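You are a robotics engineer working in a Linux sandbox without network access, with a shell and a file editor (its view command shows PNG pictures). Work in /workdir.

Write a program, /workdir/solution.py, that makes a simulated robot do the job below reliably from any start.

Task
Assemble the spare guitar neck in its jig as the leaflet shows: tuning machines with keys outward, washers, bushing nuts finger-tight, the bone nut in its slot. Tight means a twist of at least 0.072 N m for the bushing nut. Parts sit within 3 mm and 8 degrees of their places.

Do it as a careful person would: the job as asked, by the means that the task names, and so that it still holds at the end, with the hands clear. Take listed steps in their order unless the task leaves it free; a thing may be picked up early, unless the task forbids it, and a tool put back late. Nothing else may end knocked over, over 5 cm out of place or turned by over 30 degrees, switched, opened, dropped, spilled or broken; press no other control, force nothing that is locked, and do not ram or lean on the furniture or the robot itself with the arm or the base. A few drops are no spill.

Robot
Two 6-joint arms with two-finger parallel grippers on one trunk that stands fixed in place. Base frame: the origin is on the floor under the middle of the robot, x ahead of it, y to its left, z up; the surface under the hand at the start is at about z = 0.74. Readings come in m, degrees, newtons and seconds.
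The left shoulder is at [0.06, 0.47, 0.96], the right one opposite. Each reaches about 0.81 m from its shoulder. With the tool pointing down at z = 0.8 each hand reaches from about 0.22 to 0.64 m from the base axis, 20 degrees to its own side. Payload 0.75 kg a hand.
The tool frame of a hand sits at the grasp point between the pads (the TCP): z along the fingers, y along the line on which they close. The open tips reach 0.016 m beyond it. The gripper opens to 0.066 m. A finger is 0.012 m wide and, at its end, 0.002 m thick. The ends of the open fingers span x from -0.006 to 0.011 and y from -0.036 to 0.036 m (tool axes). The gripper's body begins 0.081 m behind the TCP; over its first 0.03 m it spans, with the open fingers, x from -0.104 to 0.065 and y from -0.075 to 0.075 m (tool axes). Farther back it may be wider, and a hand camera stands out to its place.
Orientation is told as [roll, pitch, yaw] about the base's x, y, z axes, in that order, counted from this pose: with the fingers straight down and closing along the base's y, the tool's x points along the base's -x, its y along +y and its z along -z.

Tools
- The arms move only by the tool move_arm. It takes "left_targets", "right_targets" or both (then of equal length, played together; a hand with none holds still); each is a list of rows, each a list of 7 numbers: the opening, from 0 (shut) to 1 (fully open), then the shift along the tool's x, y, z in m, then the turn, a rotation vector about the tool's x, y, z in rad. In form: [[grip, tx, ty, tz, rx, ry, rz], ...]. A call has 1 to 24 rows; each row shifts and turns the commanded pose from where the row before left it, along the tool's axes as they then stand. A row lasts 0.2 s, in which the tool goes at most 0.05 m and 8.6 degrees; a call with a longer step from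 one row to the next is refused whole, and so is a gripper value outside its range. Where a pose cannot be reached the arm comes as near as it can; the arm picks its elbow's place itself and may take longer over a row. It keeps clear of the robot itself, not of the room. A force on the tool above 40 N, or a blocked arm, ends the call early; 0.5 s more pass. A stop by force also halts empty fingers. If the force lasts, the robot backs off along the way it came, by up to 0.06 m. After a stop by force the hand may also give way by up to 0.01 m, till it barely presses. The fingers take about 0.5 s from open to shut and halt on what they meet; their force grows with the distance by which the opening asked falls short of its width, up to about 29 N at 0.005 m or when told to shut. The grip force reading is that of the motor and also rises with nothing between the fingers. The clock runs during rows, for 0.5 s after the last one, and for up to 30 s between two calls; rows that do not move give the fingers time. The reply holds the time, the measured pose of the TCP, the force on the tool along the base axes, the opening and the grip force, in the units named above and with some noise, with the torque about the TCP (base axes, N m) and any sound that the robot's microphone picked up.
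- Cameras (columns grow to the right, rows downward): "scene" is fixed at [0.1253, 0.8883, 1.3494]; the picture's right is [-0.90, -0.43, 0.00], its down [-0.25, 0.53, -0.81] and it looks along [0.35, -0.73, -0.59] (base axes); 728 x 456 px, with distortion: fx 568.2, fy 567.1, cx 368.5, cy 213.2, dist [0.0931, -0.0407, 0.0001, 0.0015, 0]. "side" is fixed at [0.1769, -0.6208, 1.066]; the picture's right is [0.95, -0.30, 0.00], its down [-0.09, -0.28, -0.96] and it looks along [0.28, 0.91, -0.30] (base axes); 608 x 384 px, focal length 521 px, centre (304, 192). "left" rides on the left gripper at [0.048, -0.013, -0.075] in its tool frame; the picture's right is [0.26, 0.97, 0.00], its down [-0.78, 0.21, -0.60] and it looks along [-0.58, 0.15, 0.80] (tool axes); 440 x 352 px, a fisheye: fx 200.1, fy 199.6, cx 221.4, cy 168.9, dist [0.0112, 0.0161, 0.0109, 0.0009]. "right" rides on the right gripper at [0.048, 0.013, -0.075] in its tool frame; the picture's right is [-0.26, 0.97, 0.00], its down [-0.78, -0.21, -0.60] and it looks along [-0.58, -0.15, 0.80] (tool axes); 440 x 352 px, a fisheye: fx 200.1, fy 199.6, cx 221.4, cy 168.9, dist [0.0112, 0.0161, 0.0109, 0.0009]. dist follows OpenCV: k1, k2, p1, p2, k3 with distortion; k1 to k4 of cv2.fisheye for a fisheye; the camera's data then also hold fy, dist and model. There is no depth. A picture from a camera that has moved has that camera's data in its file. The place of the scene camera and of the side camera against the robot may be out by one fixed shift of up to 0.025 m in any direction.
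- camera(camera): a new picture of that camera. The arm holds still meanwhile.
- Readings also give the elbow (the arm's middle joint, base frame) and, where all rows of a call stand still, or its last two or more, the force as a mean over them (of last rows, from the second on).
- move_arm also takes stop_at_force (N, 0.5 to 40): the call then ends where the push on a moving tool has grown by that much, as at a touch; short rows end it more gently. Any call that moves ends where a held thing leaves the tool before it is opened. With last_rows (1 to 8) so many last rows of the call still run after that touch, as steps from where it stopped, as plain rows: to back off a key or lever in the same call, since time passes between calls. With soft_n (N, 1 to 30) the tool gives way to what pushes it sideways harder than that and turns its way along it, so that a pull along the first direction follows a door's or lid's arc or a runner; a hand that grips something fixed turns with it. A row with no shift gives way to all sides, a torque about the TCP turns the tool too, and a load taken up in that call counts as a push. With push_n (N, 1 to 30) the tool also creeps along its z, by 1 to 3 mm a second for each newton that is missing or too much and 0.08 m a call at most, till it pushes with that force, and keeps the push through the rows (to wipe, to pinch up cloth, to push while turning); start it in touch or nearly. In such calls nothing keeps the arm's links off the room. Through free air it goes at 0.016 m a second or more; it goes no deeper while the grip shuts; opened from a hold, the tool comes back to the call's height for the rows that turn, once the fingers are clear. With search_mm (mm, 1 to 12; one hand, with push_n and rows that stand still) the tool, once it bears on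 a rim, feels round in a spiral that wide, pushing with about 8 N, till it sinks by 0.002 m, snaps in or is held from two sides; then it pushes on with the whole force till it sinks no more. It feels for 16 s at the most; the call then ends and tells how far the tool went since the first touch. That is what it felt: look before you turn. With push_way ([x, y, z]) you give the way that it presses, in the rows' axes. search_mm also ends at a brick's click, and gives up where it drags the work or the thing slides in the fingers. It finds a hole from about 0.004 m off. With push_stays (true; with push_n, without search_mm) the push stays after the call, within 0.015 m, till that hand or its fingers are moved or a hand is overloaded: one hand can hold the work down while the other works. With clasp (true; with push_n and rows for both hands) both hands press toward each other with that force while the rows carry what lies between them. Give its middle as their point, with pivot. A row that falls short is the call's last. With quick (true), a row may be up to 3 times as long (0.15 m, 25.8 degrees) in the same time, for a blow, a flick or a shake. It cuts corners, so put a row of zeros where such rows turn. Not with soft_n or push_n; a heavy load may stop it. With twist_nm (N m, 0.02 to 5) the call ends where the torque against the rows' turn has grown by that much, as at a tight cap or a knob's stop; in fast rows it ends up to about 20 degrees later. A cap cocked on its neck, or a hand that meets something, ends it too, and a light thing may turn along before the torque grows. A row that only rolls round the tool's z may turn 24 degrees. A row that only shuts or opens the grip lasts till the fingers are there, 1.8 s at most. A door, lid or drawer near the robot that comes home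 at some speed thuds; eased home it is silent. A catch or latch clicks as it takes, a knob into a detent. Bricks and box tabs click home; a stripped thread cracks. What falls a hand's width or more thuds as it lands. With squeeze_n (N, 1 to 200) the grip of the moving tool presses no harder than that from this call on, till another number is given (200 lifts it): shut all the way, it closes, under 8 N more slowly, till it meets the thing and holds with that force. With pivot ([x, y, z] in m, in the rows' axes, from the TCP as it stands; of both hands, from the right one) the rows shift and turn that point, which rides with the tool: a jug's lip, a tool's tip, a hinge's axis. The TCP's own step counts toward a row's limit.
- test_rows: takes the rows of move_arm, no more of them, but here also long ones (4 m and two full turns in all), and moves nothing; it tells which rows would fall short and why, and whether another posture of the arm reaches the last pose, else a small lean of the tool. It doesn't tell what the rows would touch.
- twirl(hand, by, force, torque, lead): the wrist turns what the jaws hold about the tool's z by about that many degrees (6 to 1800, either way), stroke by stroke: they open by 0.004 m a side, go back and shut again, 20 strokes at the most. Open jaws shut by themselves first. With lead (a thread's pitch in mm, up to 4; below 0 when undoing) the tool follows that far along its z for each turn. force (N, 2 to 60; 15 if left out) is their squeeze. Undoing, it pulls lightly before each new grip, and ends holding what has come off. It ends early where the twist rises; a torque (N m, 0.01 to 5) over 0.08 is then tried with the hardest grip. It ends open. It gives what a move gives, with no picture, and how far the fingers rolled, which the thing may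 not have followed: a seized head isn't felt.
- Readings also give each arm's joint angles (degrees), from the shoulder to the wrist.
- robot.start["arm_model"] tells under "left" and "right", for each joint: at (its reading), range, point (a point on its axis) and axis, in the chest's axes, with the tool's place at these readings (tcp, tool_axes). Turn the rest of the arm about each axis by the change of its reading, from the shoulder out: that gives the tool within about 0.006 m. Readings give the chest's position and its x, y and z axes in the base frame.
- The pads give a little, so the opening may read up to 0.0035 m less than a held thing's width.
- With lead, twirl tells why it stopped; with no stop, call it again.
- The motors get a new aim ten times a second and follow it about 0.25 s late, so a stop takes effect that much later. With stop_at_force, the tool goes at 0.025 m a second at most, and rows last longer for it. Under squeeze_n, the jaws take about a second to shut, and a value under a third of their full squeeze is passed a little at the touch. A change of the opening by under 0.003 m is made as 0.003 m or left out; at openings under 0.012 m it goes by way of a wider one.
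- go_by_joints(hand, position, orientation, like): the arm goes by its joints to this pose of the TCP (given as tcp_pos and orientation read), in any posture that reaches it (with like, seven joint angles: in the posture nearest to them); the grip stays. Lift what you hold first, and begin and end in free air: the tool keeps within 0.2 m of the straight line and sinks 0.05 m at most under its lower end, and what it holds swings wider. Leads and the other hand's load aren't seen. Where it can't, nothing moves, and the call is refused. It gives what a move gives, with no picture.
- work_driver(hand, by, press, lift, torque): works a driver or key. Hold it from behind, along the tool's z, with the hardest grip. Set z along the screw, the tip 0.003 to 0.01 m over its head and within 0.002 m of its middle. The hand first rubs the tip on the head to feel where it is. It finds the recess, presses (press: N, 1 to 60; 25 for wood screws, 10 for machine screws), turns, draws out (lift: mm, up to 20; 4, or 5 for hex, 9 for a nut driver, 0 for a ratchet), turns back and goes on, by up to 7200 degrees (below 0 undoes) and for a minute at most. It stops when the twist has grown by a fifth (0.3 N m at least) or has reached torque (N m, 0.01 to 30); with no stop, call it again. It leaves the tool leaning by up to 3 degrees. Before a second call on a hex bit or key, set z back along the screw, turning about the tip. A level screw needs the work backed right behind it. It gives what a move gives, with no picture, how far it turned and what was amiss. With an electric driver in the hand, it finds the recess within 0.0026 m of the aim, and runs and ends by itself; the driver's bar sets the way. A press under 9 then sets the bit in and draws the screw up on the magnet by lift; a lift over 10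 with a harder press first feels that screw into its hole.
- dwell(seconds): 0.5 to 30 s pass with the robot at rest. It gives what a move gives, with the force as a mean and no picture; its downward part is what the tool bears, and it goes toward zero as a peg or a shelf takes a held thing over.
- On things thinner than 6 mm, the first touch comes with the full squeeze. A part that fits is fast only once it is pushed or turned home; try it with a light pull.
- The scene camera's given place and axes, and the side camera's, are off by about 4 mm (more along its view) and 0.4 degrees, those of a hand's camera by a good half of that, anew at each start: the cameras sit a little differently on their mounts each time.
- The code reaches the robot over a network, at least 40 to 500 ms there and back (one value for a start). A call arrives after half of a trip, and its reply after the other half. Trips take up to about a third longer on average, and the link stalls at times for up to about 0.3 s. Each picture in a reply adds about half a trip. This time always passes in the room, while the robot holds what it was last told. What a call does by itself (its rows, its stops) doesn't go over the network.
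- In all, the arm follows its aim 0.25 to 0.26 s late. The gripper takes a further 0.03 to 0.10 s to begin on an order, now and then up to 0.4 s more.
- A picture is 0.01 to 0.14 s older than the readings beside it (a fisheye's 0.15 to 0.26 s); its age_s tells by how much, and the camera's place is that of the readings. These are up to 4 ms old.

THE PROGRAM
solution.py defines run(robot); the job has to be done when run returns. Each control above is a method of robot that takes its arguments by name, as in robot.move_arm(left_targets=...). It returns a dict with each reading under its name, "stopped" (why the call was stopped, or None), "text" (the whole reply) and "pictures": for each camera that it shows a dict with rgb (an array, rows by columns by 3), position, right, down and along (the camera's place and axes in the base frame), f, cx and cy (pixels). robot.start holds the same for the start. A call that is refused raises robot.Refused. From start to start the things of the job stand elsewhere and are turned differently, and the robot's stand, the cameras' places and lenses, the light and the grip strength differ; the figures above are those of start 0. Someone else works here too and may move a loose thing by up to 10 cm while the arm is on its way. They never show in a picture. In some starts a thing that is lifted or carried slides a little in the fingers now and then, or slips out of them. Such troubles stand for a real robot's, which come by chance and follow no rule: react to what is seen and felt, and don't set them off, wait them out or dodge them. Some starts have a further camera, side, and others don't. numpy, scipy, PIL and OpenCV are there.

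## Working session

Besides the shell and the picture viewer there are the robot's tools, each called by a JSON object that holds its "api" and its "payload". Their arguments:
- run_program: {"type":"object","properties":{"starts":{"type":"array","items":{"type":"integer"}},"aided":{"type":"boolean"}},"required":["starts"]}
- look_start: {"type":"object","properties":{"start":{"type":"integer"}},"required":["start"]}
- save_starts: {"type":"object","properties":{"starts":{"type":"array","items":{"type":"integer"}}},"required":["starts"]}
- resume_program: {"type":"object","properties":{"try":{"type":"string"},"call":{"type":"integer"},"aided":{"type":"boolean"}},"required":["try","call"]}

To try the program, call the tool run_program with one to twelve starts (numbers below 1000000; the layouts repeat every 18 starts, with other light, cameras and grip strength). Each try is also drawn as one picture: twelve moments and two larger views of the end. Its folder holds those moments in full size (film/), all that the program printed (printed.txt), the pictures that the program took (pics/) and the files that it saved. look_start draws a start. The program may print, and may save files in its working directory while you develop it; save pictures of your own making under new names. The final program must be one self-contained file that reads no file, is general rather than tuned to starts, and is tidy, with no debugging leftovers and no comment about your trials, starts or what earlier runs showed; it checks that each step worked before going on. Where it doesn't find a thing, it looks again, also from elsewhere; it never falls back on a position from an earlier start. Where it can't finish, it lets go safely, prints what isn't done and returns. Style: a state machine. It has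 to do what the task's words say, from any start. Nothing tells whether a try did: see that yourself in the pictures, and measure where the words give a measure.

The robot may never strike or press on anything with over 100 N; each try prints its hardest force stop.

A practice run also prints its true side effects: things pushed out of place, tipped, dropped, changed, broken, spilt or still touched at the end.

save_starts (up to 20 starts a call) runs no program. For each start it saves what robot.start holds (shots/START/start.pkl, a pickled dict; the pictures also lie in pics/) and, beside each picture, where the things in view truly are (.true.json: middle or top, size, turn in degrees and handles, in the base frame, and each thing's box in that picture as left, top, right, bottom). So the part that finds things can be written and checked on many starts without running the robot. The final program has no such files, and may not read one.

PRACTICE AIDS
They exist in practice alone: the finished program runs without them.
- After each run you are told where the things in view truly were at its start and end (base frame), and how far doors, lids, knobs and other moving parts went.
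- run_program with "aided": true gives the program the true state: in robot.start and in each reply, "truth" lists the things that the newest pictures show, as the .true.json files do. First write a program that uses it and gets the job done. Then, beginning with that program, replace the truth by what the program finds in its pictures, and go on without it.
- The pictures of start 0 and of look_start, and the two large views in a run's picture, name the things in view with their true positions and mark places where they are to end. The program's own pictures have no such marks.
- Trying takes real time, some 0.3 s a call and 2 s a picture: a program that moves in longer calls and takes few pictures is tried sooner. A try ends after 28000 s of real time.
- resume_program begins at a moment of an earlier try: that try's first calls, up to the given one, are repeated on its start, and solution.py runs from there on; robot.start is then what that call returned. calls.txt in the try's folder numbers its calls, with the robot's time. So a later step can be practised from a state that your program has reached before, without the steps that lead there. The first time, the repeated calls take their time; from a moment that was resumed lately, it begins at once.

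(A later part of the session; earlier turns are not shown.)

{"api": "run_program", "payload": {"starts": [361,369,365,368,373,376,371,374,364,366,377,372], "aided": false}}

```text
start 361: the program ran to its end; ended at 4185 s after 1809 calls; force stops 0; side effects: none; picture: runs/062_start361/film.png
truly, at the start (base frame, m): guitar neck middle [0.633, 0.215, 0.775], turned -90.0 degrees; tuning machine middle [0.374, 0.491, 0.76], turned -99.0 degrees; washer middle [0.407, 0.128, 0.749], turned -88.0 degrees; tuning machine middle [0.338, 0.353, 0.76], turned 160.0 degrees; washer middle [0.382, 0.087, 0.749], turned -95.0 degrees; tuning machine middle [0.407, 0.416, 0.76], turned 86.0 degrees; washer middle [0.376, 0.044, 0.749], turned -96.0 degrees; tuning machine middle [0.398, 0.328, 0.76], turned -163.0 degrees; washer middle [0.372, -0.011, 0.749], turned -92.0 degrees; tuning machine middle [0.366, 0.255, 0.76], turned -134.0 degrees; washer middle [0.417, -0.026, 0.749], turned -90.0 degrees; tuning machine middle [0.461, 0.479, 0.76], turned -169.0 degrees; washer middle [0.377, -0.071, 0.749], turned -81.0 degrees; bone nut middle [0.383, -0.103, 0.76], turned -90.0 degrees; bushing nut middle [0.458, 0.282, 0.746], turned 149.0 degrees; bushing nut middle [0.58, 0.096, 0.746], turned -104.0 degrees
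truly, at the end (base frame, m): guitar neck middle [0.517, 0.215, 0.783], turned -90.0 degrees; tuning machine middle [0.554, -0.025, 0.78], turned -90.0 degrees; washer middle [0.494, -0.025, 0.786], turned -66.0 degrees; tuning machine middle [0.554, -0.065, 0.78], turned -91.0 degrees; washer middle [0.54, 0.015, 0.786], turned -119.0 degrees; tuning machine middle [0.554, 0.015, 0.78], turned -91.0 degrees; washer middle [0.494, 0.015, 0.786], turned -118.0 degrees; tuning machine middle [0.48, 0.015, 0.78], turned 89.0 degrees; washer middle [0.54, -0.065, 0.786], turned -130.0 degrees; tuning machine middle [0.48, -0.025, 0.78], turned 89.0 degrees; washer middle [0.494, -0.065, 0.786], turned -172.0 degrees; tuning machine middle [0.48, -0.065, 0.78], turned 89.0 degrees; washer middle [0.54, -0.025, 0.786], turned -38.0 degrees; bone nut middle [0.516, 0.072, 0.795], turned -90.0 degrees; bushing nut middle [0.494, -0.065, 0.785], turned 4.0 degrees; bushing nut middle [0.494, -0.025, 0.785], turned -170.0 degrees
In state machines: stopped in row 21 (left hand): the held thing left the tool; the commanded pose is now the measured one
In state machines: a tuning machine does not stand flat in its pocket
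In state nuts: stopped in row 5 (left hand): the held thing left the tool; the commanded pose is now the measured one

start 369: the program ran to its end; ended at 4212 s after 1919 calls; force stops 0; side effects: none; picture: runs/062_start369/film.png
truly, at the start (base frame, m): guitar neck middle [0.633, 0.215, 0.775], turned -90.0 degrees; tuning machine middle [0.406, 0.526, 0.76], turned 86.0 degrees; washer middle [0.413, 0.128, 0.749], turned -89.0 degrees; tuning machine middle [0.364, 0.388, 0.76], turned -116.0 degrees; washer middle [0.383, 0.093, 0.749], turned -89.0 degrees; tuning machine middle [0.436, 0.369, 0.76], turned -20.0 degrees; washer middle [0.403, 0.043, 0.757], turned -90.0 degrees; tuning machine middle [0.369, 0.269, 0.76], turned -69.0 degrees; washer middle [0.389, 0.005, 0.749], turned -76.0 degrees; tuning machine middle [0.388, 0.448, 0.76], turned -59.0 degrees; washer middle [0.403, -0.029, 0.757], turned -90.0 degrees; tuning machine middle [0.441, 0.19, 0.76], turned -167.0 degrees; washer middle [0.403, -0.065, 0.757], turned -90.0 degrees; bone nut middle [0.383, -0.103, 0.76], turned -90.0 degrees; bushing nut middle [0.423, 0.258, 0.746], turned -6.0 degrees; bushing nut middle [0.569, 0.131, 0.746], turned 50.0 degrees
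truly, at the end (base frame, m): guitar neck middle [0.516, 0.215, 0.783], turned -90.0 degrees; tuning machine middle [0.48, -0.065, 0.78], turned 89.0 degrees; washer middle [0.494, 0.015, 0.786], turned -27.0 degrees; tuning machine middle [0.48, -0.025, 0.78], turned 89.0 degrees; washer middle [0.494, -0.025, 0.786], turned -105.0 degrees; tuning machine middle [0.554, -0.025, 0.78], turned -90.0 degrees; washer middle [0.54, -0.025, 0.786], turned -142.0 degrees; tuning machine middle [0.48, 0.015, 0.78], turned 89.0 degrees; washer middle [0.494, -0.065, 0.786], turned -111.0 degrees; tuning machine middle [0.554, -0.065, 0.78], turned -91.0 degrees; washer middle [0.54, 0.015, 0.786], turned -92.0 degrees; tuning machine middle [0.554, 0.015, 0.781], turned -91.0 degrees; washer middle [0.54, -0.065, 0.786], turned -171.0 degrees; bone nut middle [0.516, 0.072, 0.795], turned -89.0 degrees; bushing nut middle [0.494, -0.025, 0.785], turned -114.0 degrees; bushing nut middle [0.494, -0.065, 0.785], turned -116.0 degrees
In state machines: a tuning machine does not stand flat in its pocket
In state machines: a tuning machine is not where it was
In state machines: a tuning machine does not go into its pocket
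In state neck: stopped in row 6 (left hand): the held thing left the tool; the commanded pose is now the measured one
In state neck: the neck is not where it should be
In state washers: the fingers have lost a washer

start 365: the program ran to its end; ended at 3585 s after 1746 calls; force stops 0; side effects: none; picture: runs/062_start365/film.png
truly, at the start (base frame, m): guitar neck middle [0.533, 0.115, 0.775], turned -90.0 degrees; tuning machine middle [0.33, 0.478, 0.76], turned -96.0 degrees; washer middle [0.284, 0.026, 0.749], turned -83.0 degrees; tuning machine middle [0.256, 0.248, 0.76], turned 80.0 degrees; washer middle [0.279, -0.012, 0.749], turned -98.0 degrees; tuning machine middle [0.352, 0.238, 0.76], turned 43.0 degrees; washer middle [0.316, -0.043, 0.749], turned -92.0 degrees; tuning machine middle [0.244, 0.38, 0.76], turned 63.0 degrees; washer middle [0.282, -0.087, 0.749], turned -103.0 degrees; tuning machine middle [0.239, 0.116, 0.76], turned -135.0 degrees; washer middle [0.286, -0.124, 0.749], turned -84.0 degrees; tuning machine middle [0.323, 0.099, 0.76], turned -112.0 degrees; washer middle [0.273, -0.162, 0.749], turned -88.0 degrees; bone nut middle [0.283, -0.203, 0.76], turned -90.0 degrees; bushing nut middle [0.469, 0.01, 0.746], turned 115.0 degrees; bushing nut middle [0.269, -0.229, 0.754], turned -174.0 degrees
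truly, at the end (base frame, m): guitar neck middle [0.416, 0.115, 0.783], turned -90.0 degrees; tuning machine middle [0.454, -0.125, 0.78], turned -90.0 degrees; washer middle [0.44, -0.165, 0.786], turned -166.0 degrees; tuning machine middle [0.38, -0.085, 0.78], turned 89.0 degrees; washer middle [0.44, -0.125, 0.786], turned -82.0 degrees; tuning machine middle [0.38, -0.125, 0.78], turned 89.0 degrees; washer middle [0.394, -0.085, 0.786], turned -68.0 degrees; tuning machine middle [0.454, -0.165, 0.78], turned -91.0 degrees; washer middle [0.44, -0.085, 0.786], turned -65.0 degrees; tuning machine middle [0.454, -0.085, 0.78], turned -91.0 degrees; washer middle [0.394, -0.125, 0.786], turned -38.0 degrees; tuning machine middle [0.38, -0.164, 0.78], turned 89.0 degrees; washer middle [0.394, -0.165, 0.786], turned -104.0 degrees; bone nut middle [0.416, -0.028, 0.795], turned -90.0 degrees; bushing nut middle [0.44, -0.125, 0.785], turned 39.0 degrees; bushing nut middle [0.44, -0.085, 0.785], turned 112.0 degrees
In state machines: a tuning machine is not where it was
In state nuts: no loose bushing nut is in sight

start 368: the program ran to its end; ended at 3836 s after 1790 calls; force stops 0; side effects: none; picture: runs/062_start368/film.png
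truly, at the start (base frame, m): guitar neck middle [0.583, 0.115, 0.775], turned -90.0 degrees; tuning machine middle [0.312, 0.288, 0.76], turned -155.0 degrees; washer middle [0.318, -0.011, 0.749], turned -86.0 degrees; tuning machine middle [0.374, 0.444, 0.76], turned 46.0 degrees; washer middle [0.321, -0.049, 0.749], turned -85.0 degrees; tuning machine middle [0.33, 0.369, 0.76], turned 160.0 degrees; washer middle [0.353, -0.057, 0.757], turned -90.0 degrees; tuning machine middle [0.319, 0.175, 0.76], turned -75.0 degrees; washer middle [0.335, -0.091, 0.749], turned -85.0 degrees; tuning machine middle [0.395, 0.152, 0.76], turned -24.0 degrees; washer middle [0.321, -0.146, 0.749], turned -99.0 degrees; tuning machine middle [0.326, 0.1, 0.76], turned -138.0 degrees; washer middle [0.365, -0.158, 0.749], turned -88.0 degrees; bone nut middle [0.333, -0.203, 0.76], turned -90.0 degrees; bushing nut middle [0.537, 0.246, 0.746], turned 31.0 degrees; bushing nut middle [0.4, -0.055, 0.746], turned -107.0 degrees
truly, at the end (base frame, m): guitar neck middle [0.466, 0.115, 0.783], turned -90.0 degrees; tuning machine middle [0.504, -0.165, 0.78], turned -91.0 degrees; washer middle [0.444, -0.085, 0.786], turned -127.0 degrees; tuning machine middle [0.504, -0.085, 0.78], turned -91.0 degrees; washer middle [0.49, -0.085, 0.786], turned -68.0 degrees; tuning machine middle [0.504, -0.125, 0.78], turned -90.0 degrees; washer middle [0.444, -0.125, 0.786], turned -100.0 degrees; tuning machine middle [0.43, -0.085, 0.78], turned 89.0 degrees; washer middle [0.49, -0.165, 0.786], turned -56.0 degrees; tuning machine middle [0.43, -0.125, 0.78], turned 88.0 degrees; washer middle [0.444, -0.165, 0.786], turned -160.0 degrees; tuning machine middle [0.43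, -0.165, 0.78], turned 89.0 degrees; washer middle [0.49, -0.125, 0.786], turned -80.0 degrees; bone nut middle [0.467, -0.028, 0.795], turned -90.0 degrees; bushing nut middle [0.444, -0.085, 0.785], turned 55.0 degrees; bushing nut middle [0.49, -0.125, 0.785], turned -83.0 degrees
In state neck: the neck is not down in the jig
In state nuts: a bushing nut is not where it was

start 373: the program ran to its end; ended at 3986 s after 1838 calls; force stops 1, the hardest at 40 N; side effects: none; picture: runs/062_start373/film.png
truly, at the start (base frame, m): guitar neck middle [0.583, 0.115, 0.775], turned -90.0 degrees; tuning machine middle [0.34, 0.323, 0.76], turned 84.0 degrees; washer middle [0.364, 0.018, 0.753], turned -84.0 degrees; tuning machine middle [0.319, 0.394, 0.76], turned -53.0 degrees; washer middle [0.353, -0.021, 0.757], turned -90.0 degrees; tuning machine middle [0.293, 0.243, 0.76], turned -87.0 degrees; washer middle [0.326, -0.056, 0.749], turned -107.0 degrees; tuning machine middle [0.406, 0.277, 0.76], turned 163.0 degrees; washer middle [0.353, -0.093, 0.757], turned -90.0 degrees; tuning machine middle [0.314, 0.139, 0.76], turned 100.0 degrees; washer middle [0.353, -0.129, 0.757], turned -90.0 degrees; tuning machine middle [0.401, -0.141, 0.76], turned 131.0 degrees; washer middle [0.327, -0.167, 0.749], turned -91.0 degrees; bone nut middle [0.333, -0.203, 0.76], turned -90.0 degrees; bushing nut middle [0.535, 0.158, 0.746], turned 179.0 degrees; bushing nut middle [0.395, 0.044, 0.746], turned -138.0 degrees
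truly, at the end (base frame, m): guitar neck middle [0.467, 0.115, 0.783], turned -90.0 degrees; tuning machine middle [0.504, -0.125, 0.78], turned -90.0 degrees; washer middle [0.444, -0.165, 0.786], turned 116.0 degrees; tuning machine middle [0.504, -0.085, 0.78], turned -91.0 degrees; washer middle [0.444, -0.125, 0.786], turned -103.0 degrees; tuning machine middle [0.43, -0.085, 0.78], turned 89.0 degrees; washer middle [0.49, -0.085, 0.786], turned -94.0 degrees; tuning machine middle [0.504, -0.165, 0.78], turned -91.0 degrees; washer middle [0.49, -0.125, 0.786], turned -102.0 degrees; tuning machine middle [0.43, -0.164, 0.78], turned 89.0 degrees; washer middle [0.444, -0.085, 0.786], turned -99.0 degrees; tuning machine middle [0.43, -0.125, 0.78], turned 89.0 degrees; washer middle [0.49, -0.165, 0.786], turned -56.0 degrees; bone nut middle [0.467, -0.028, 0.795], turned -90.0 degrees; bushing nut middle [0.444, -0.165, 0.785], turned 50.0 degrees; bushing nut middle [0.444, -0.125, 0.785], turned -58.0 degrees
In state machines: a tuning machine is not where it was
In state neck: stopped in row 2 (left hand): the force on the tool passed its limit at 40 N (the readings are from after the stop); the commanded pose is now the measured one
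In state neck: the neck is not where it should be
In state washers: stopped in row 7 (right hand): the held thing left the tool; the commanded pose is now the measured one

start 376: the program ran to its end; ended at 3884 s after 1876 calls; force stops 1, the hardest at 40 N; side effects: none; picture: runs/062_start376/film.png
truly, at the start (base frame, m): guitar neck middle [0.583, 0.115, 0.775], turned -90.0 degrees; tuning machine middle [0.326, 0.403, 0.76], turned -12.0 degrees; washer middle [0.335, 0.013, 0.749], turned -100.0 degrees; tuning machine middle [0.337, 0.337, 0.76], turned -141.0 degrees; washer middle [0.333, -0.022, 0.749], turned -91.0 degrees; tuning machine middle [0.341, 0.28, 0.76], turned -81.0 degrees; washer middle [0.321, -0.079, 0.749], turned -101.0 degrees; tuning machine middle [0.321, 0.218, 0.76], turned -111.0 degrees; washer middle [0.353, -0.093, 0.757], turned -90.0 degrees; tuning machine middle [0.4, 0.366, 0.76], turned 122.0 degrees; washer middle [0.364, -0.13, 0.753], turned -96.0 degrees; tuning machine middle [0.372, 0.14, 0.76], turned -118.0 degrees; washer middle [0.323, -0.169, 0.749], turned -96.0 degrees; bone nut middle [0.333, -0.203, 0.76], turned -90.0 degrees; bushing nut middle [0.347, 0.048, 0.754], turned -90.0 degrees; bushing nut middle [0.412, -0.075, 0.746], turned -26.0 degrees
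truly, at the end (base frame, m): guitar neck middle [0.468, 0.115, 0.783], turned -90.0 degrees; tuning machine middle [0.504, -0.085, 0.78], turned -91.0 degrees; washer middle [0.444, -0.165, 0.786], turned -75.0 degrees; tuning machine middle [0.504, -0.165, 0.78], turned -91.0 degrees; tuning machine middle [0.43, -0.085, 0.78], turned 89.0 degrees; washer middle [0.49, -0.085, 0.786], turned -148.0 degrees; tuning machine middle [0.43, -0.125, 0.78], turned 89.0 degrees; washer middle [0.49, -0.125, 0.786], turned -102.0 degrees; tuning machine middle [0.504, -0.125, 0.78], turned -90.0 degrees; washer middle [0.444, -0.085, 0.786], turned -11.0 degrees; tuning machine middle [0.43, -0.164, 0.78], turned 89.0 degrees; washer middle [0.49, -0.165, 0.786], turned -32.0 degrees; bone nut middle [0.467, -0.028, 0.795], turned -90.0 degrees; bushing nut middle [0.49, -0.085, 0.785], turned -110.0 degrees; bushing nut middle [0.444, -0.085, 0.785], turned -44.0 degrees; bushing nut middle [0.49, -0.165, 0.785], turned 6.0 degrees
In state neck: the neck is not where it should be
In state neck: stopped in row 3 (left hand): the force on the tool passed its limit at 40 N (the readings are from after the stop); the commanded pose is now the measured one
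In state washers: stopped in row 3 (right hand): the held thing left the tool; the commanded pose is now the measured one
In state washers: the fingers have missed a washer
In state nuts: a bushing nut is not where it was

start 371: the program ran to its end; ended at 3759 s after 1750 calls; force stops 0; side effects: none; picture: runs/062_start371/film.png
truly, at the start (base frame, m): guitar neck middle [0.633, 0.215, 0.775], turned -90.0 degrees; tuning machine middle [0.408, 0.401, 0.76], turned 125.0 degrees; washer middle [0.374, 0.122, 0.749], turned -97.0 degrees; tuning machine middle [0.406, 0.533, 0.76], turned -68.0 degrees; washer middle [0.403, 0.079, 0.757], turned -90.0 degrees; tuning machine middle [0.453, 0.106, 0.76], turned -131.0 degrees; washer middle [0.374, 0.045, 0.749], turned -98.0 degrees; tuning machine middle [0.448, 0.315, 0.76], turned -88.0 degrees; washer middle [0.403, 0.007, 0.757], turned -90.0 degrees; tuning machine middle [0.342, 0.329, 0.76], turned 19.0 degrees; washer middle [0.38, -0.025, 0.749], turned -95.0 degrees; tuning machine middle [0.35, 0.212, 0.76], turned 92.0 degrees; washer middle [0.417, -0.065, 0.749], turned -86.0 degrees; bone nut middle [0.383, -0.103, 0.76], turned -90.0 degrees; bushing nut middle [0.59, 0.294, 0.746], turned -108.0 degrees; bushing nut middle [0.327, 0.172, 0.746], turned 99.0 degrees
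truly, at the end (base frame, m): guitar neck middle [0.516, 0.215, 0.783], turned -90.0 degrees; tuning machine middle [0.48, 0.015, 0.78], turned 89.0 degrees; washer middle [0.494, 0.015, 0.786], turned 126.0 degrees; tuning machine middle [0.554, -0.065, 0.78], turned -91.0 degrees; washer middle [0.54, -0.025, 0.786], turned -104.0 degrees; tuning machine middle [0.554, -0.025, 0.78], turned -90.0 degrees; washer middle [0.54, -0.065, 0.786], turned 72.0 degrees; tuning machine middle [0.48, -0.025, 0.78], turned 89.0 degrees; washer middle [0.54, 0.015, 0.786], turned -102.0 degrees; tuning machine middle [0.48, -0.065, 0.78], turned 89.0 degrees; washer middle [0.494, -0.065, 0.786], turned -76.0 degrees; tuning machine middle [0.554, 0.015, 0.781], turned -91.0 degrees; washer middle [0.494, -0.025, 0.786], turned -76.0 degrees; bone nut middle [0.517, 0.072, 0.795], turned -90.0 degrees; bushing nut middle [0.54, 0.015, 0.785], turned -88.0 degrees; bushing nut middle [0.494, -0.025, 0.785], turned 31.0 degrees

start 374: the program ran to its end; ended at 3581 s after 1735 calls; force stops 0; side effects: none; picture: runs/062_start374/film.png
truly, at the start (base frame, m): guitar neck middle [0.633, 0.215, 0.775], turned -90.0 degrees; tuning machine middle [0.433, 0.46, 0.76], turned 154.0 degrees; washer middle [0.391, 0.126, 0.749], turned -86.0 degrees; tuning machine middle [0.361, 0.498, 0.76], turned 17.0 degrees; washer middle [0.378, 0.09, 0.749], turned -105.0 degrees; tuning machine middle [0.352, 0.355, 0.76], turned -81.0 degrees; washer middle [0.389, 0.047, 0.749], turned -93.0 degrees; tuning machine middle [0.427, 0.321, 0.76], turned 121.0 degrees; washer middle [0.414, 0.006, 0.753], turned -88.0 degrees; tuning machine middle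 [0.391, 0.257, 0.76], turned -97.0 degrees; washer middle [0.38, -0.026, 0.749], turned -100.0 degrees; tuning machine middle [0.434, 0.168, 0.76], turned 97.0 degrees; washer middle [0.38, -0.065, 0.749], turned -87.0 degrees; bone nut middle [0.383, -0.103, 0.76], turned -90.0 degrees; bushing nut middle [0.587, 0.323, 0.746], turned -137.0 degrees; bushing nut middle [0.404, 0.219, 0.746], turned -59.0 degrees
truly, at the end (base frame, m): guitar neck middle [0.518, 0.215, 0.783], turned -90.0 degrees; tuning machine middle [0.554, -0.025, 0.78], turned -90.0 degrees; washer middle [0.494, 0.015, 0.786], turned -68.0 degrees; tuning machine middle [0.554, 0.015, 0.78], turned -91.0 degrees; washer middle [0.494, -0.025, 0.786], turned 156.0 degrees; tuning machine middle [0.554, -0.066, 0.78], turned -92.0 degrees; washer middle [0.54, -0.025, 0.786], turned -159.0 degrees; tuning machine middle [0.48, -0.065, 0.78], turned 89.0 degrees; washer middle [0.54, 0.015, 0.786], turned -136.0 degrees; tuning machine middle [0.48, -0.025, 0.78], turned 89.0 degrees; washer middle [0.54, -0.065, 0.786], turned -106.0 degrees; tuning machine middle [0.48, 0.015, 0.78], turned 89.0 degrees; washer middle [0.494, -0.065, 0.786], turned -91.0 degrees; bone nut middle [0.516, 0.073, 0.795], turned -90.0 degrees; bushing nut middle [0.54, -0.025, 0.785], turned 14.0 degrees; bushing nut middle [0.54, 0.015, 0.785], turned -161.0 degrees
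In state nuts: no loose bushing nut is in sight

start 364: the program ran to its end; ended at 3632 s after 1785 calls; force stops 0; side effects: none; picture: runs/062_start364/film.png
truly, at the start (base frame, m): guitar neck middle [0.633, 0.215, 0.775], turned -90.0 degrees; tuning machine middle [0.401, 0.576, 0.76], turned 65.0 degrees; washer middle [0.385, 0.115, 0.749], turned -91.0 degrees; tuning machine middle [0.368, 0.233, 0.76], turned -128.0 degrees; washer middle [0.403, 0.079, 0.757], turned -90.0 degrees; tuning machine middle [0.449, 0.151, 0.76], turned -149.0 degrees; washer middle [0.368, 0.043, 0.754], turned -97.0 degrees; tuning machine middle [0.374, 0.295, 0.76], turned -91.0 degrees; washer middle [0.374, 0.005, 0.749], turned -80.0 degrees; tuning machine middle [0.452, 0.487, 0.76], turned -48.0 degrees; washer middle [0.389, -0.028, 0.749], turned -88.0 degrees; tuning machine middle [0.438, 0.343, 0.76], turned 14.0 degrees; washer middle [0.37, -0.064, 0.753], turned -84.0 degrees; bone nut middle [0.383, -0.103, 0.76], turned -90.0 degrees; bushing nut middle [0.442, 0.391, 0.746], turned 173.0 degrees; bushing nut middle [0.504, -0.163, 0.746], turned -18.0 degrees
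truly, at the end (base frame, m): guitar neck middle [0.516, 0.214, 0.783], turned -90.0 degrees; tuning machine middle [0.554, -0.025, 0.78], turned -90.0 degrees; washer middle [0.493, 0.015, 0.786], turned -154.0 degrees; tuning machine middle [0.48, -0.065, 0.78], turned 89.0 degrees; washer middle [0.54, -0.065, 0.786], turned -109.0 degrees; tuning machine middle [0.554, -0.065, 0.78], turned -91.0 degrees; washer middle [0.54, 0.015, 0.786], turned -156.0 degrees; tuning machine middle [0.48, -0.025, 0.78], turned 89.0 degrees; washer middle [0.494, -0.025, 0.786], turned -46.0 degrees; tuning machine middle [0.554, 0.015, 0.78], turned -91.0 degrees; washer middle [0.494, -0.065, 0.786], turned -38.0 degrees; tuning machine middle [0.48, 0.015, 0.78], turned 89.0 degrees; washer middle [0.54, -0.025, 0.786], turned -67.0 degrees; bone nut middle [0.516, 0.072, 0.795], turned -90.0 degrees; bushing nut middle [0.494, -0.025, 0.785], turned 132.0 degrees; bushing nut middle [0.54, -0.065, 0.785], turned -75.0 degrees
In state neck: the neck is not down in the jig
In state washers: the fingers have missed a washer

start 366: the program ran to its end; ended at 3405 s after 1628 calls; force stops 0; side effects: none; picture: runs/062_start366/film.png
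truly, at the start (base frame, m): guitar neck middle [0.633, 0.215, 0.775], turned -90.0 degrees; tuning machine middle [0.372, 0.468, 0.76], turned -98.0 degrees; washer middle [0.37, 0.115, 0.753], turned -90.0 degrees; tuning machine middle [0.41, 0.291, 0.76], turned 37.0 degrees; washer middle [0.374, 0.076, 0.749], turned -75.0 degrees; tuning machine middle [0.388, 0.395, 0.76], turned -100.0 degrees; washer middle [0.403, 0.043, 0.757], turned -90.0 degrees; tuning machine middle [0.446, 0.374, 0.76], turned -3.0 degrees; washer middle [0.403, 0.007, 0.757], turned -90.0 degrees; tuning machine middle [0.333, 0.245, 0.76], turned 16.0 degrees; washer middle [0.388, -0.025, 0.749], turned -88.0 degrees; tuning machine middle [0.41, 0.214, 0.76], turned -90.0 degrees; washer middle [0.403, -0.065, 0.757], turned -90.0 degrees; bone nut middle [0.383, -0.103, 0.76], turned -90.0 degrees; bushing nut middle [0.608, 0.09, 0.746], turned -145.0 degrees; bushing nut middle [0.501, -0.13, 0.746], turned 82.0 degrees
truly, at the end (base frame, m): guitar neck middle [0.516, 0.215, 0.783], turned -90.0 degrees; tuning machine middle [0.554, -0.025, 0.78], turned -90.0 degrees; washer middle [0.494, 0.015, 0.786], turned -79.0 degrees; tuning machine middle [0.48, 0.015, 0.78], turned 89.0 degrees; washer middle [0.494, -0.025, 0.786], turned -177.0 degrees; tuning machine middle [0.554, -0.065, 0.78], turned -91.0 degrees; washer middle [0.54, -0.025, 0.786], turned -99.0 degrees; tuning machine middle [0.48, -0.065, 0.78], turned 89.0 degrees; washer middle [0.54, 0.015, 0.786], turned -107.0 degrees; tuning machine middle [0.554, 0.015, 0.78], turned -91.0 degrees; washer middle [0.493, -0.065, 0.786], turned -92.0 degrees; tuning machine middle [0.48, -0.025, 0.78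], turned 89.0 degrees; washer middle [0.541, -0.065, 0.786], turned -117.0 degrees; bone nut middle [0.517, 0.072, 0.795], turned -90.0 degrees; bushing nut middle [0.54, -0.025, 0.785], turned -74.0 degrees; bushing nut middle [0.54, -0.065, 0.785], turned -27.0 degrees
In state washers: a washer is not where it was

start 377: the program ran to its end; ended at 3324 s after 1645 calls; force stops 0; side effects: none; picture: runs/062_start377/film.png
truly, at the start (base frame, m): guitar neck middle [0.633, 0.215, 0.775], turned -90.0 degrees; tuning machine middle [0.354, 0.45, 0.76], turned -47.0 degrees; washer middle [0.403, 0.115, 0.757], turned -90.0 degrees; tuning machine middle [0.449, 0.155, 0.76], turned -39.0 degrees; washer middle [0.403, 0.079, 0.757], turned -90.0 degrees; tuning machine middle [0.344, 0.541, 0.76], turned 23.0 degrees; washer middle [0.403, 0.043, 0.757], turned -90.0 degrees; tuning machine middle [0.41, 0.257, 0.76], turned 107.0 degrees; washer middle [0.414, 0.008, 0.753], turned -87.0 degrees; tuning machine middle [0.395, 0.354, 0.76], turned -49.0 degrees; washer middle [0.367, -0.031, 0.754], turned -95.0 degrees; tuning machine middle [0.45, 0.41, 0.76], turned 7.0 degrees; washer middle [0.403, -0.065, 0.757], turned -90.0 degrees; bone nut middle [0.383, -0.103, 0.76], turned -90.0 degrees; bushing nut middle [0.451, 0.058, 0.746], turned 52.0 degrees; bushing nut middle [0.59, 0.139, 0.746], turned -137.0 degrees
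truly, at the end (base frame, m): guitar neck middle [0.517, 0.214, 0.783], turned -90.0 degrees; tuning machine middle [0.48, -0.025, 0.78], turned 89.0 degrees; washer middle [0.494, 0.015, 0.786], turned -97.0 degrees; tuning machine middle [0.554, -0.025, 0.78], turned -90.0 degrees; washer middle [0.54, 0.015, 0.786], turned -93.0 degrees; tuning machine middle [0.554, -0.065, 0.78], turned -91.0 degrees; washer middle [0.54, -0.025, 0.786], turned -129.0 degrees; tuning machine middle [0.554, 0.015, 0.78], turned -91.0 degrees; washer middle [0.54, -0.065, 0.786], turned 138.0 degrees; tuning machine middle [0.48, 0.015, 0.78], turned 89.0 degrees; washer middle [0.494, -0.065, 0.786], turned -41.0 degrees; tuning machine middle [0.48, -0.065, 0.78], turned 89.0 degrees; washer middle [0.494, -0.025, 0.786], turned -117.0 degrees; bone nut middle [0.517, 0.072, 0.795], turned -90.0 degrees; bushing nut middle [0.54, -0.025, 0.785], turned 0.0 degrees; bushing nut middle [0.494, -0.025, 0.785], turned 172.0 degrees
In state washers: the fingers have missed a washer
In state washers: a washer is not where it was

start 372: the program ran to its end; ended at 2183 s after 1164 calls; force stops 1, the hardest at 40 N; side effects: none; picture: runs/062_start372/film.png
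truly, at the start (base frame, m): guitar neck middle [0.633, 0.215, 0.775], turned -90.0 degrees; tuning machine middle [0.349, 0.547, 0.76], turned -159.0 degrees; washer middle [0.406, 0.128, 0.749], turned -99.0 degrees; tuning machine middle [0.378, 0.429, 0.76], turned 170.0 degrees; washer middle [0.384, 0.093, 0.749], turned -99.0 degrees; tuning machine middle [0.427, 0.509, 0.76], turned -51.0 degrees; washer middle [0.378, 0.042, 0.749], turned -64.0 degrees; tuning machine middle [0.418, 0.276, 0.76], turned -39.0 degrees; washer middle [0.391, 0.008, 0.753], turned -97.0 degrees; tuning machine middle [0.339, 0.342, 0.76], turned -32.0 degrees; washer middle [0.403, -0.029, 0.757], turned -90.0 degrees; tuning machine middle [0.462, 0.11, 0.76], turned -180.0 degrees; washer middle [0.377, -0.068, 0.749], turned -59.0 degrees; bone nut middle [0.383, -0.103, 0.76], turned -90.0 degrees; bushing nut middle [0.589, 0.363, 0.746], turned 70.0 degrees; bushing nut middle [0.421, 0.192, 0.746], turned 21.0 degrees
truly, at the end (base frame, m): guitar neck middle [0.632, 0.215, 0.775], turned -90.0 degrees; tuning machine middle [0.585, -0.01, 0.76], turned -107.0 degrees; washer middle [0.406, 0.128, 0.749], turned -99.0 degrees; tuning machine middle [0.555, -0.025, 0.781], turned -90.0 degrees; washer middle [0.384, 0.093, 0.749], turned -99.0 degrees; tuning machine middle [0.554, -0.065, 0.78], turned -90.0 degrees; washer middle [0.378, 0.042, 0.749], turned -64.0 degrees; tuning machine middle [0.555, 0.015, 0.78], turned -90.0 degrees; washer middle [0.391, 0.008, 0.753], turned -97.0 degrees; tuning machine middle [0.599, 0.016, 0.76], turned -84.0 degrees; washer middle [0.403, -0.029, 0.757], turned -90.0 degrees; tuning machine middle [0.598, -0.037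, 0.76], turned -75.0 degrees; washer middle [0.377, -0.068, 0.749], turned -59.0 degrees; bone nut middle [0.383, -0.103, 0.76], turned -90.0 degrees; bushing nut middle [0.589, 0.363, 0.746], turned 70.0 degrees; bushing nut middle [0.421, 0.192, 0.746], turned 21.0 degrees
In state machines: a tuning machine is not where it was
In state machines: a tuning machine is not in sight
In state machines: a tuning machine does not go into its pocket
In state neck: stopped in row 3 (left hand): the force on the tool passed its limit at 40 N (the readings are from after the stop); the commanded pose is now the measured one
In state neck: a tuning machine does not stand flat in its pocket
In state machines: a tuning machine is not in sight
In state machines: a tuning machine does not stand flat in its pocket
In state machines: a tuning machine is not in sight
In state machines: a tuning machine is not in sight
In state machines: no tuning machine can be brought to its place
In state machines: a tuning machine is not in sight
Not done: a tuning machine is not in its pocket
Not done: a tuning machine is not in its pocket
Not done: a tuning machine is not in its pocket
Not done: the neck is not in the jig
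Not done: a washer is not on its post
Not done: a washer is not on its post
Not done: a washer is not on its post
Not done: a washer is not on its post
Not done: a washer is not on its post
Not done: a washer is not on its post
Not done: a bushing nut is not tight
Not done: a bushing nut is not tight
Not done: a bushing nut is not tight
Not done: a bushing nut is not tight
Not done: a bushing nut is not tight
Not done: a bushing nut is not tight
Not done: a bone nut is not in its slot
```

```bash
cd /workdir
ls runs/062_start372 | head -50; cat src/h_neck.py
```

```text
calls.txt
debug.txt
film
film.png
log.pkl
pics
printed.txt
solution.py
state_1021.pkl
state_1079.pkl
state_1118.pkl
state_1120.pkl
state_1160.pkl
state_174.pkl
state_178.pkl
state_183.pkl
state_20.pkl
state_200.pkl
state_260.pkl
state_320.pkl
state_375.pkl
state_401.pkl
state_429.pkl
state_513.pkl
state_531.pkl
state_579.pkl
state_618.pkl
state_626.pkl
state_637.pkl
state_639.pkl
state_64.pkl
state_662.pkl
state_721.pkl
state_741.pkl
state_761.pkl
state_813.pkl
state_836.pkl
state_882.pkl
state_884.pkl
state_902.pkl
state_962.pkl


# ---------------------------------------------------------------- the neck

NECK_MASS, NECK_BALANCE, HEEL = 0.45, 262.0, np.array([0.0, 535.0, 0.0])
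COLLAR_HEIGHT, CARRYING_HEIGHT = 4.2, 73.0


def sight_neck(bench, spread):
    """Correct the neck's pose from the left hand's picture and the right one's from two sides.

    If the neck is in the left hand, that also tells how it lies there.
    """
    arm, neck = bench.left, bench.neck
    if arm.load is neck and not arm.holds():
        raise Trouble('the fingers have lost the neck')
    expected = arm.load_pose if arm.load is neck else neck.pose
    sides, aside = [bench.right.gazing(np.array([5.0, 5.0, 50.0]), 195, yaw, 42) for yaw in (0, 75)], expected[0, 3] > 60
    for widening in (1, 3):
        neck.pose = expected
        bench.calibration.loosen(neck, widening * np.array(spread))
        fits = [bench.look(arm).fits.get(neck, (0, 1))]
        for pose in sorted(sides, key=lambda pose: norm(pose[:3, 3] - bench.right.pose[:3, 3])):
            if norm(pose[:3, 3] - bench.right.pose[:3, 3]) > 10:
                bench.right.travel(pose, FULL_OPENING)
            fits.append(bench.look(bench.right).fits.get(neck, (0, 1)))
        debug('neck', step_between(NECK_SEATED, neck.pose)[:3], np.degrees(step_between(NECK_SEATED, neck.pose)[3:]), np.ravel(fits))
        if sum(fitting > max(15, 0.4 * due) for fitting, due in fits) >= 2 - aside:
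            arm.held = inverse(arm.pose) @ neck.pose
            return
    neck.pose = expected
    if arm.load is not neck:
        bench.located.remove(neck)
    raise Trouble('the neck is not where it should be')


def neck_heights(neck):
    """How far the last pair of holes and the heel lie above their places."""
    return carry(neck.pose, [(0, 40, 0), HEEL])[:, 2] - NECK_SEATED[2, 3]


def on_posts(neck):
    return norm(neck.pose[:2, 3]) < 4 and abs(heading(neck.pose)) < 2 and neck_heights(neck)[0] < 18


def resting_pose(bench):
    return shift(z=REST_TOP) @ bench.rest.pose


def grasp_neck(bench):
    """Take the neck where it balances, with the right hand's camera over the pockets."""
    arm, neck = bench.left, bench.neck
    for spare, lean in itertools.product((6, 3, 0), range(12, 43, 2)):
        grasp = grip_at((0, NECK_BALANCE, 1 + tip_rise(lean)), -90, lean)
        if all(arm.reaches(shift(spare, -spare) @ pose @ grasp) for pose in (neck.pose, NECK_SEATED, resting_pose(bench))):
            break
    else:
        raise Trouble('the neck is out of reach')
    bench.take(arm).travel(shift(z=45) @ neck.pose @ grasp, FULL_OPENING)
    sight_neck(bench, (3, 3, 1, 0.3, 0.3, 0.5))
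    arm.land(neck.pose @ grasp, 1.5)
    arm.set_opening(0)
    if not arm.reads((38, 50)):
        raise Trouble('the fingers have missed the neck')
    arm.seize(neck, inverse(arm.pose) @ neck.pose)
    arm.bear(NECK_MASS)


def move_neck(bench, pose, pace, spread):
    bench.left.slide(pose @ inverse(bench.left.held), pace=pace)
    sight_neck(bench, spread)


def neck_aim(height, pitch):
    return shift(z=height) @ NECK_SEATED @ turn(X, pitch)


def thread_neck(bench):
    """Bring the neck over the jig and lower it, headstock first, till the posts stand through their holes."""
    neck, start = bench.neck, bench.neck.pose
    for pose in (shift(z=12) @ start, shift(z=CARRYING_HEIGHT - start[2, 3]) @ start):
        move_neck(bench, pose, 12, (2, 2, 2, 1.5, 1.5, 0.5))
    for attempt in range(8):
        move_neck(bench, neck_aim(44, 1.5), 12, (2, 2, 2, 1.5, 1.5, 0.5))
        move_neck(bench, neck_aim(36, 1.5), 4, (1, 1, 1, 0.3, 0.3, 0.3))
        if norm(neck.pose[:2, 3]) < 1.6 + 0.1 * attempt:
            move_neck(bench, neck_aim(20, 1.5), 4, (1, 1, 3, 0.6, 0.3, 0.3))
            if neck_heights(neck)[0] < 28:
                move_neck(bench, neck_aim(9, 1.5), 4, (1, 1, 3, 0.6, 0.3, 0.3))
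                if on_posts(neck):
                    return
    raise Trouble('the headstock does not go over the posts')


def jiggle(arm, goal, beat):
    """Go to a pose while the first and the last joint, which leave the height alone, sweep the headstock about."""
    first, last = arm.aimed, arm.calibration.joints(arm.side, goal)
    steps = np.arange(1, 24)
    path = first + (last - first) * np.minimum(steps / 12, 1)[:, None]
    path[:-1, 0] += np.radians(0.16) * np.sin(2 * np.pi * (steps[:-1] + beat) / 17)
    path[:-1, 5] += np.radians(0.46) * np.sin(2 * np.pi * (steps[:-1] + beat) / 6)
    arm.follow(list(path), free=False)


def seat_neck(bench):
    """With the heel in the air and the headstock resting lightly, work the holes over the machines' collars."""
    arm, neck = bench.left, bench.neck
    for attempt in range(5):
        nose = neck.pose[2, 3] - NECK_SEATED[2, 3] - 6
        jiggle(arm, neck_aim(nose, np.degrees((7 - nose) / NECK_BALANCE)) @ inverse(arm.held), 23 * attempt)
        sight_neck(bench, (1, 1, 3, 1, 0.3, 0.3))
        if neck_heights(neck)[0] < COLLAR_HEIGHT - 1.5:
            return


def lay_neck(bench):
    """Let go of the neck: in the jig if the posts stand through it, else back on its rest."""
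    arm, neck = bench.left, bench.neck
    if not arm.holds():
        bench.located.remove(neck)
    elif on_posts(neck):
        arm.work([neck_aim(-2, 0.7) @ inverse(arm.held), neck_aim(-3, 0.2) @ inverse(arm.held)], pace=2)
    else:
        for pose in (arm.load_pose, resting_pose(bench)):
            arm.slide(shift(z=max(CARRYING_HEIGHT + 4 - pose[2, 3], 0)) @ pose @ inverse(arm.held), pace=12)
        arm.work([shift(z=-3) @ resting_pose(bench) @ inverse(arm.held)], pace=4)
    neck.pose, arm.load = arm.load_pose, None
    arm.bear(0.0)
    arm.work([arm.pose])
    arm.set_opening(FULL_OPENING)
    arm.slide(shift(z=45) @ arm.pose)


def fit_neck(bench):
    """Seat the neck on the machines. One that lies neither there nor on its rest is only put back on the rest."""
    neck = bench.neck
    rests = norm(step_between(neck.pose, resting_pose(bench)) * [1, 1, 1, 300, 100, 300]) < 20
    if rests:
        check_machines(bench)
    grasp_neck(bench)
    if rests:
        thread_neck(bench)
    if on_posts(neck):
        seat_neck(bench)
    lay_neck(bench)
    sight_neck(bench, (1, 1, 3, 0.6, 0.5, 0.3))
    look_over(bench, [np.array([x, y, 40.0]) for x, y in ((20, 400), (-60, 450), (30, 530), (-50, 130))], distance=170)
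    debug('neck heights', neck_heights(neck))
    if not on_posts(neck) or neck_heights(neck).max() > 2.2:
        raise Trouble('the neck is not down in the jig')
    bench.neck_seated = True
```

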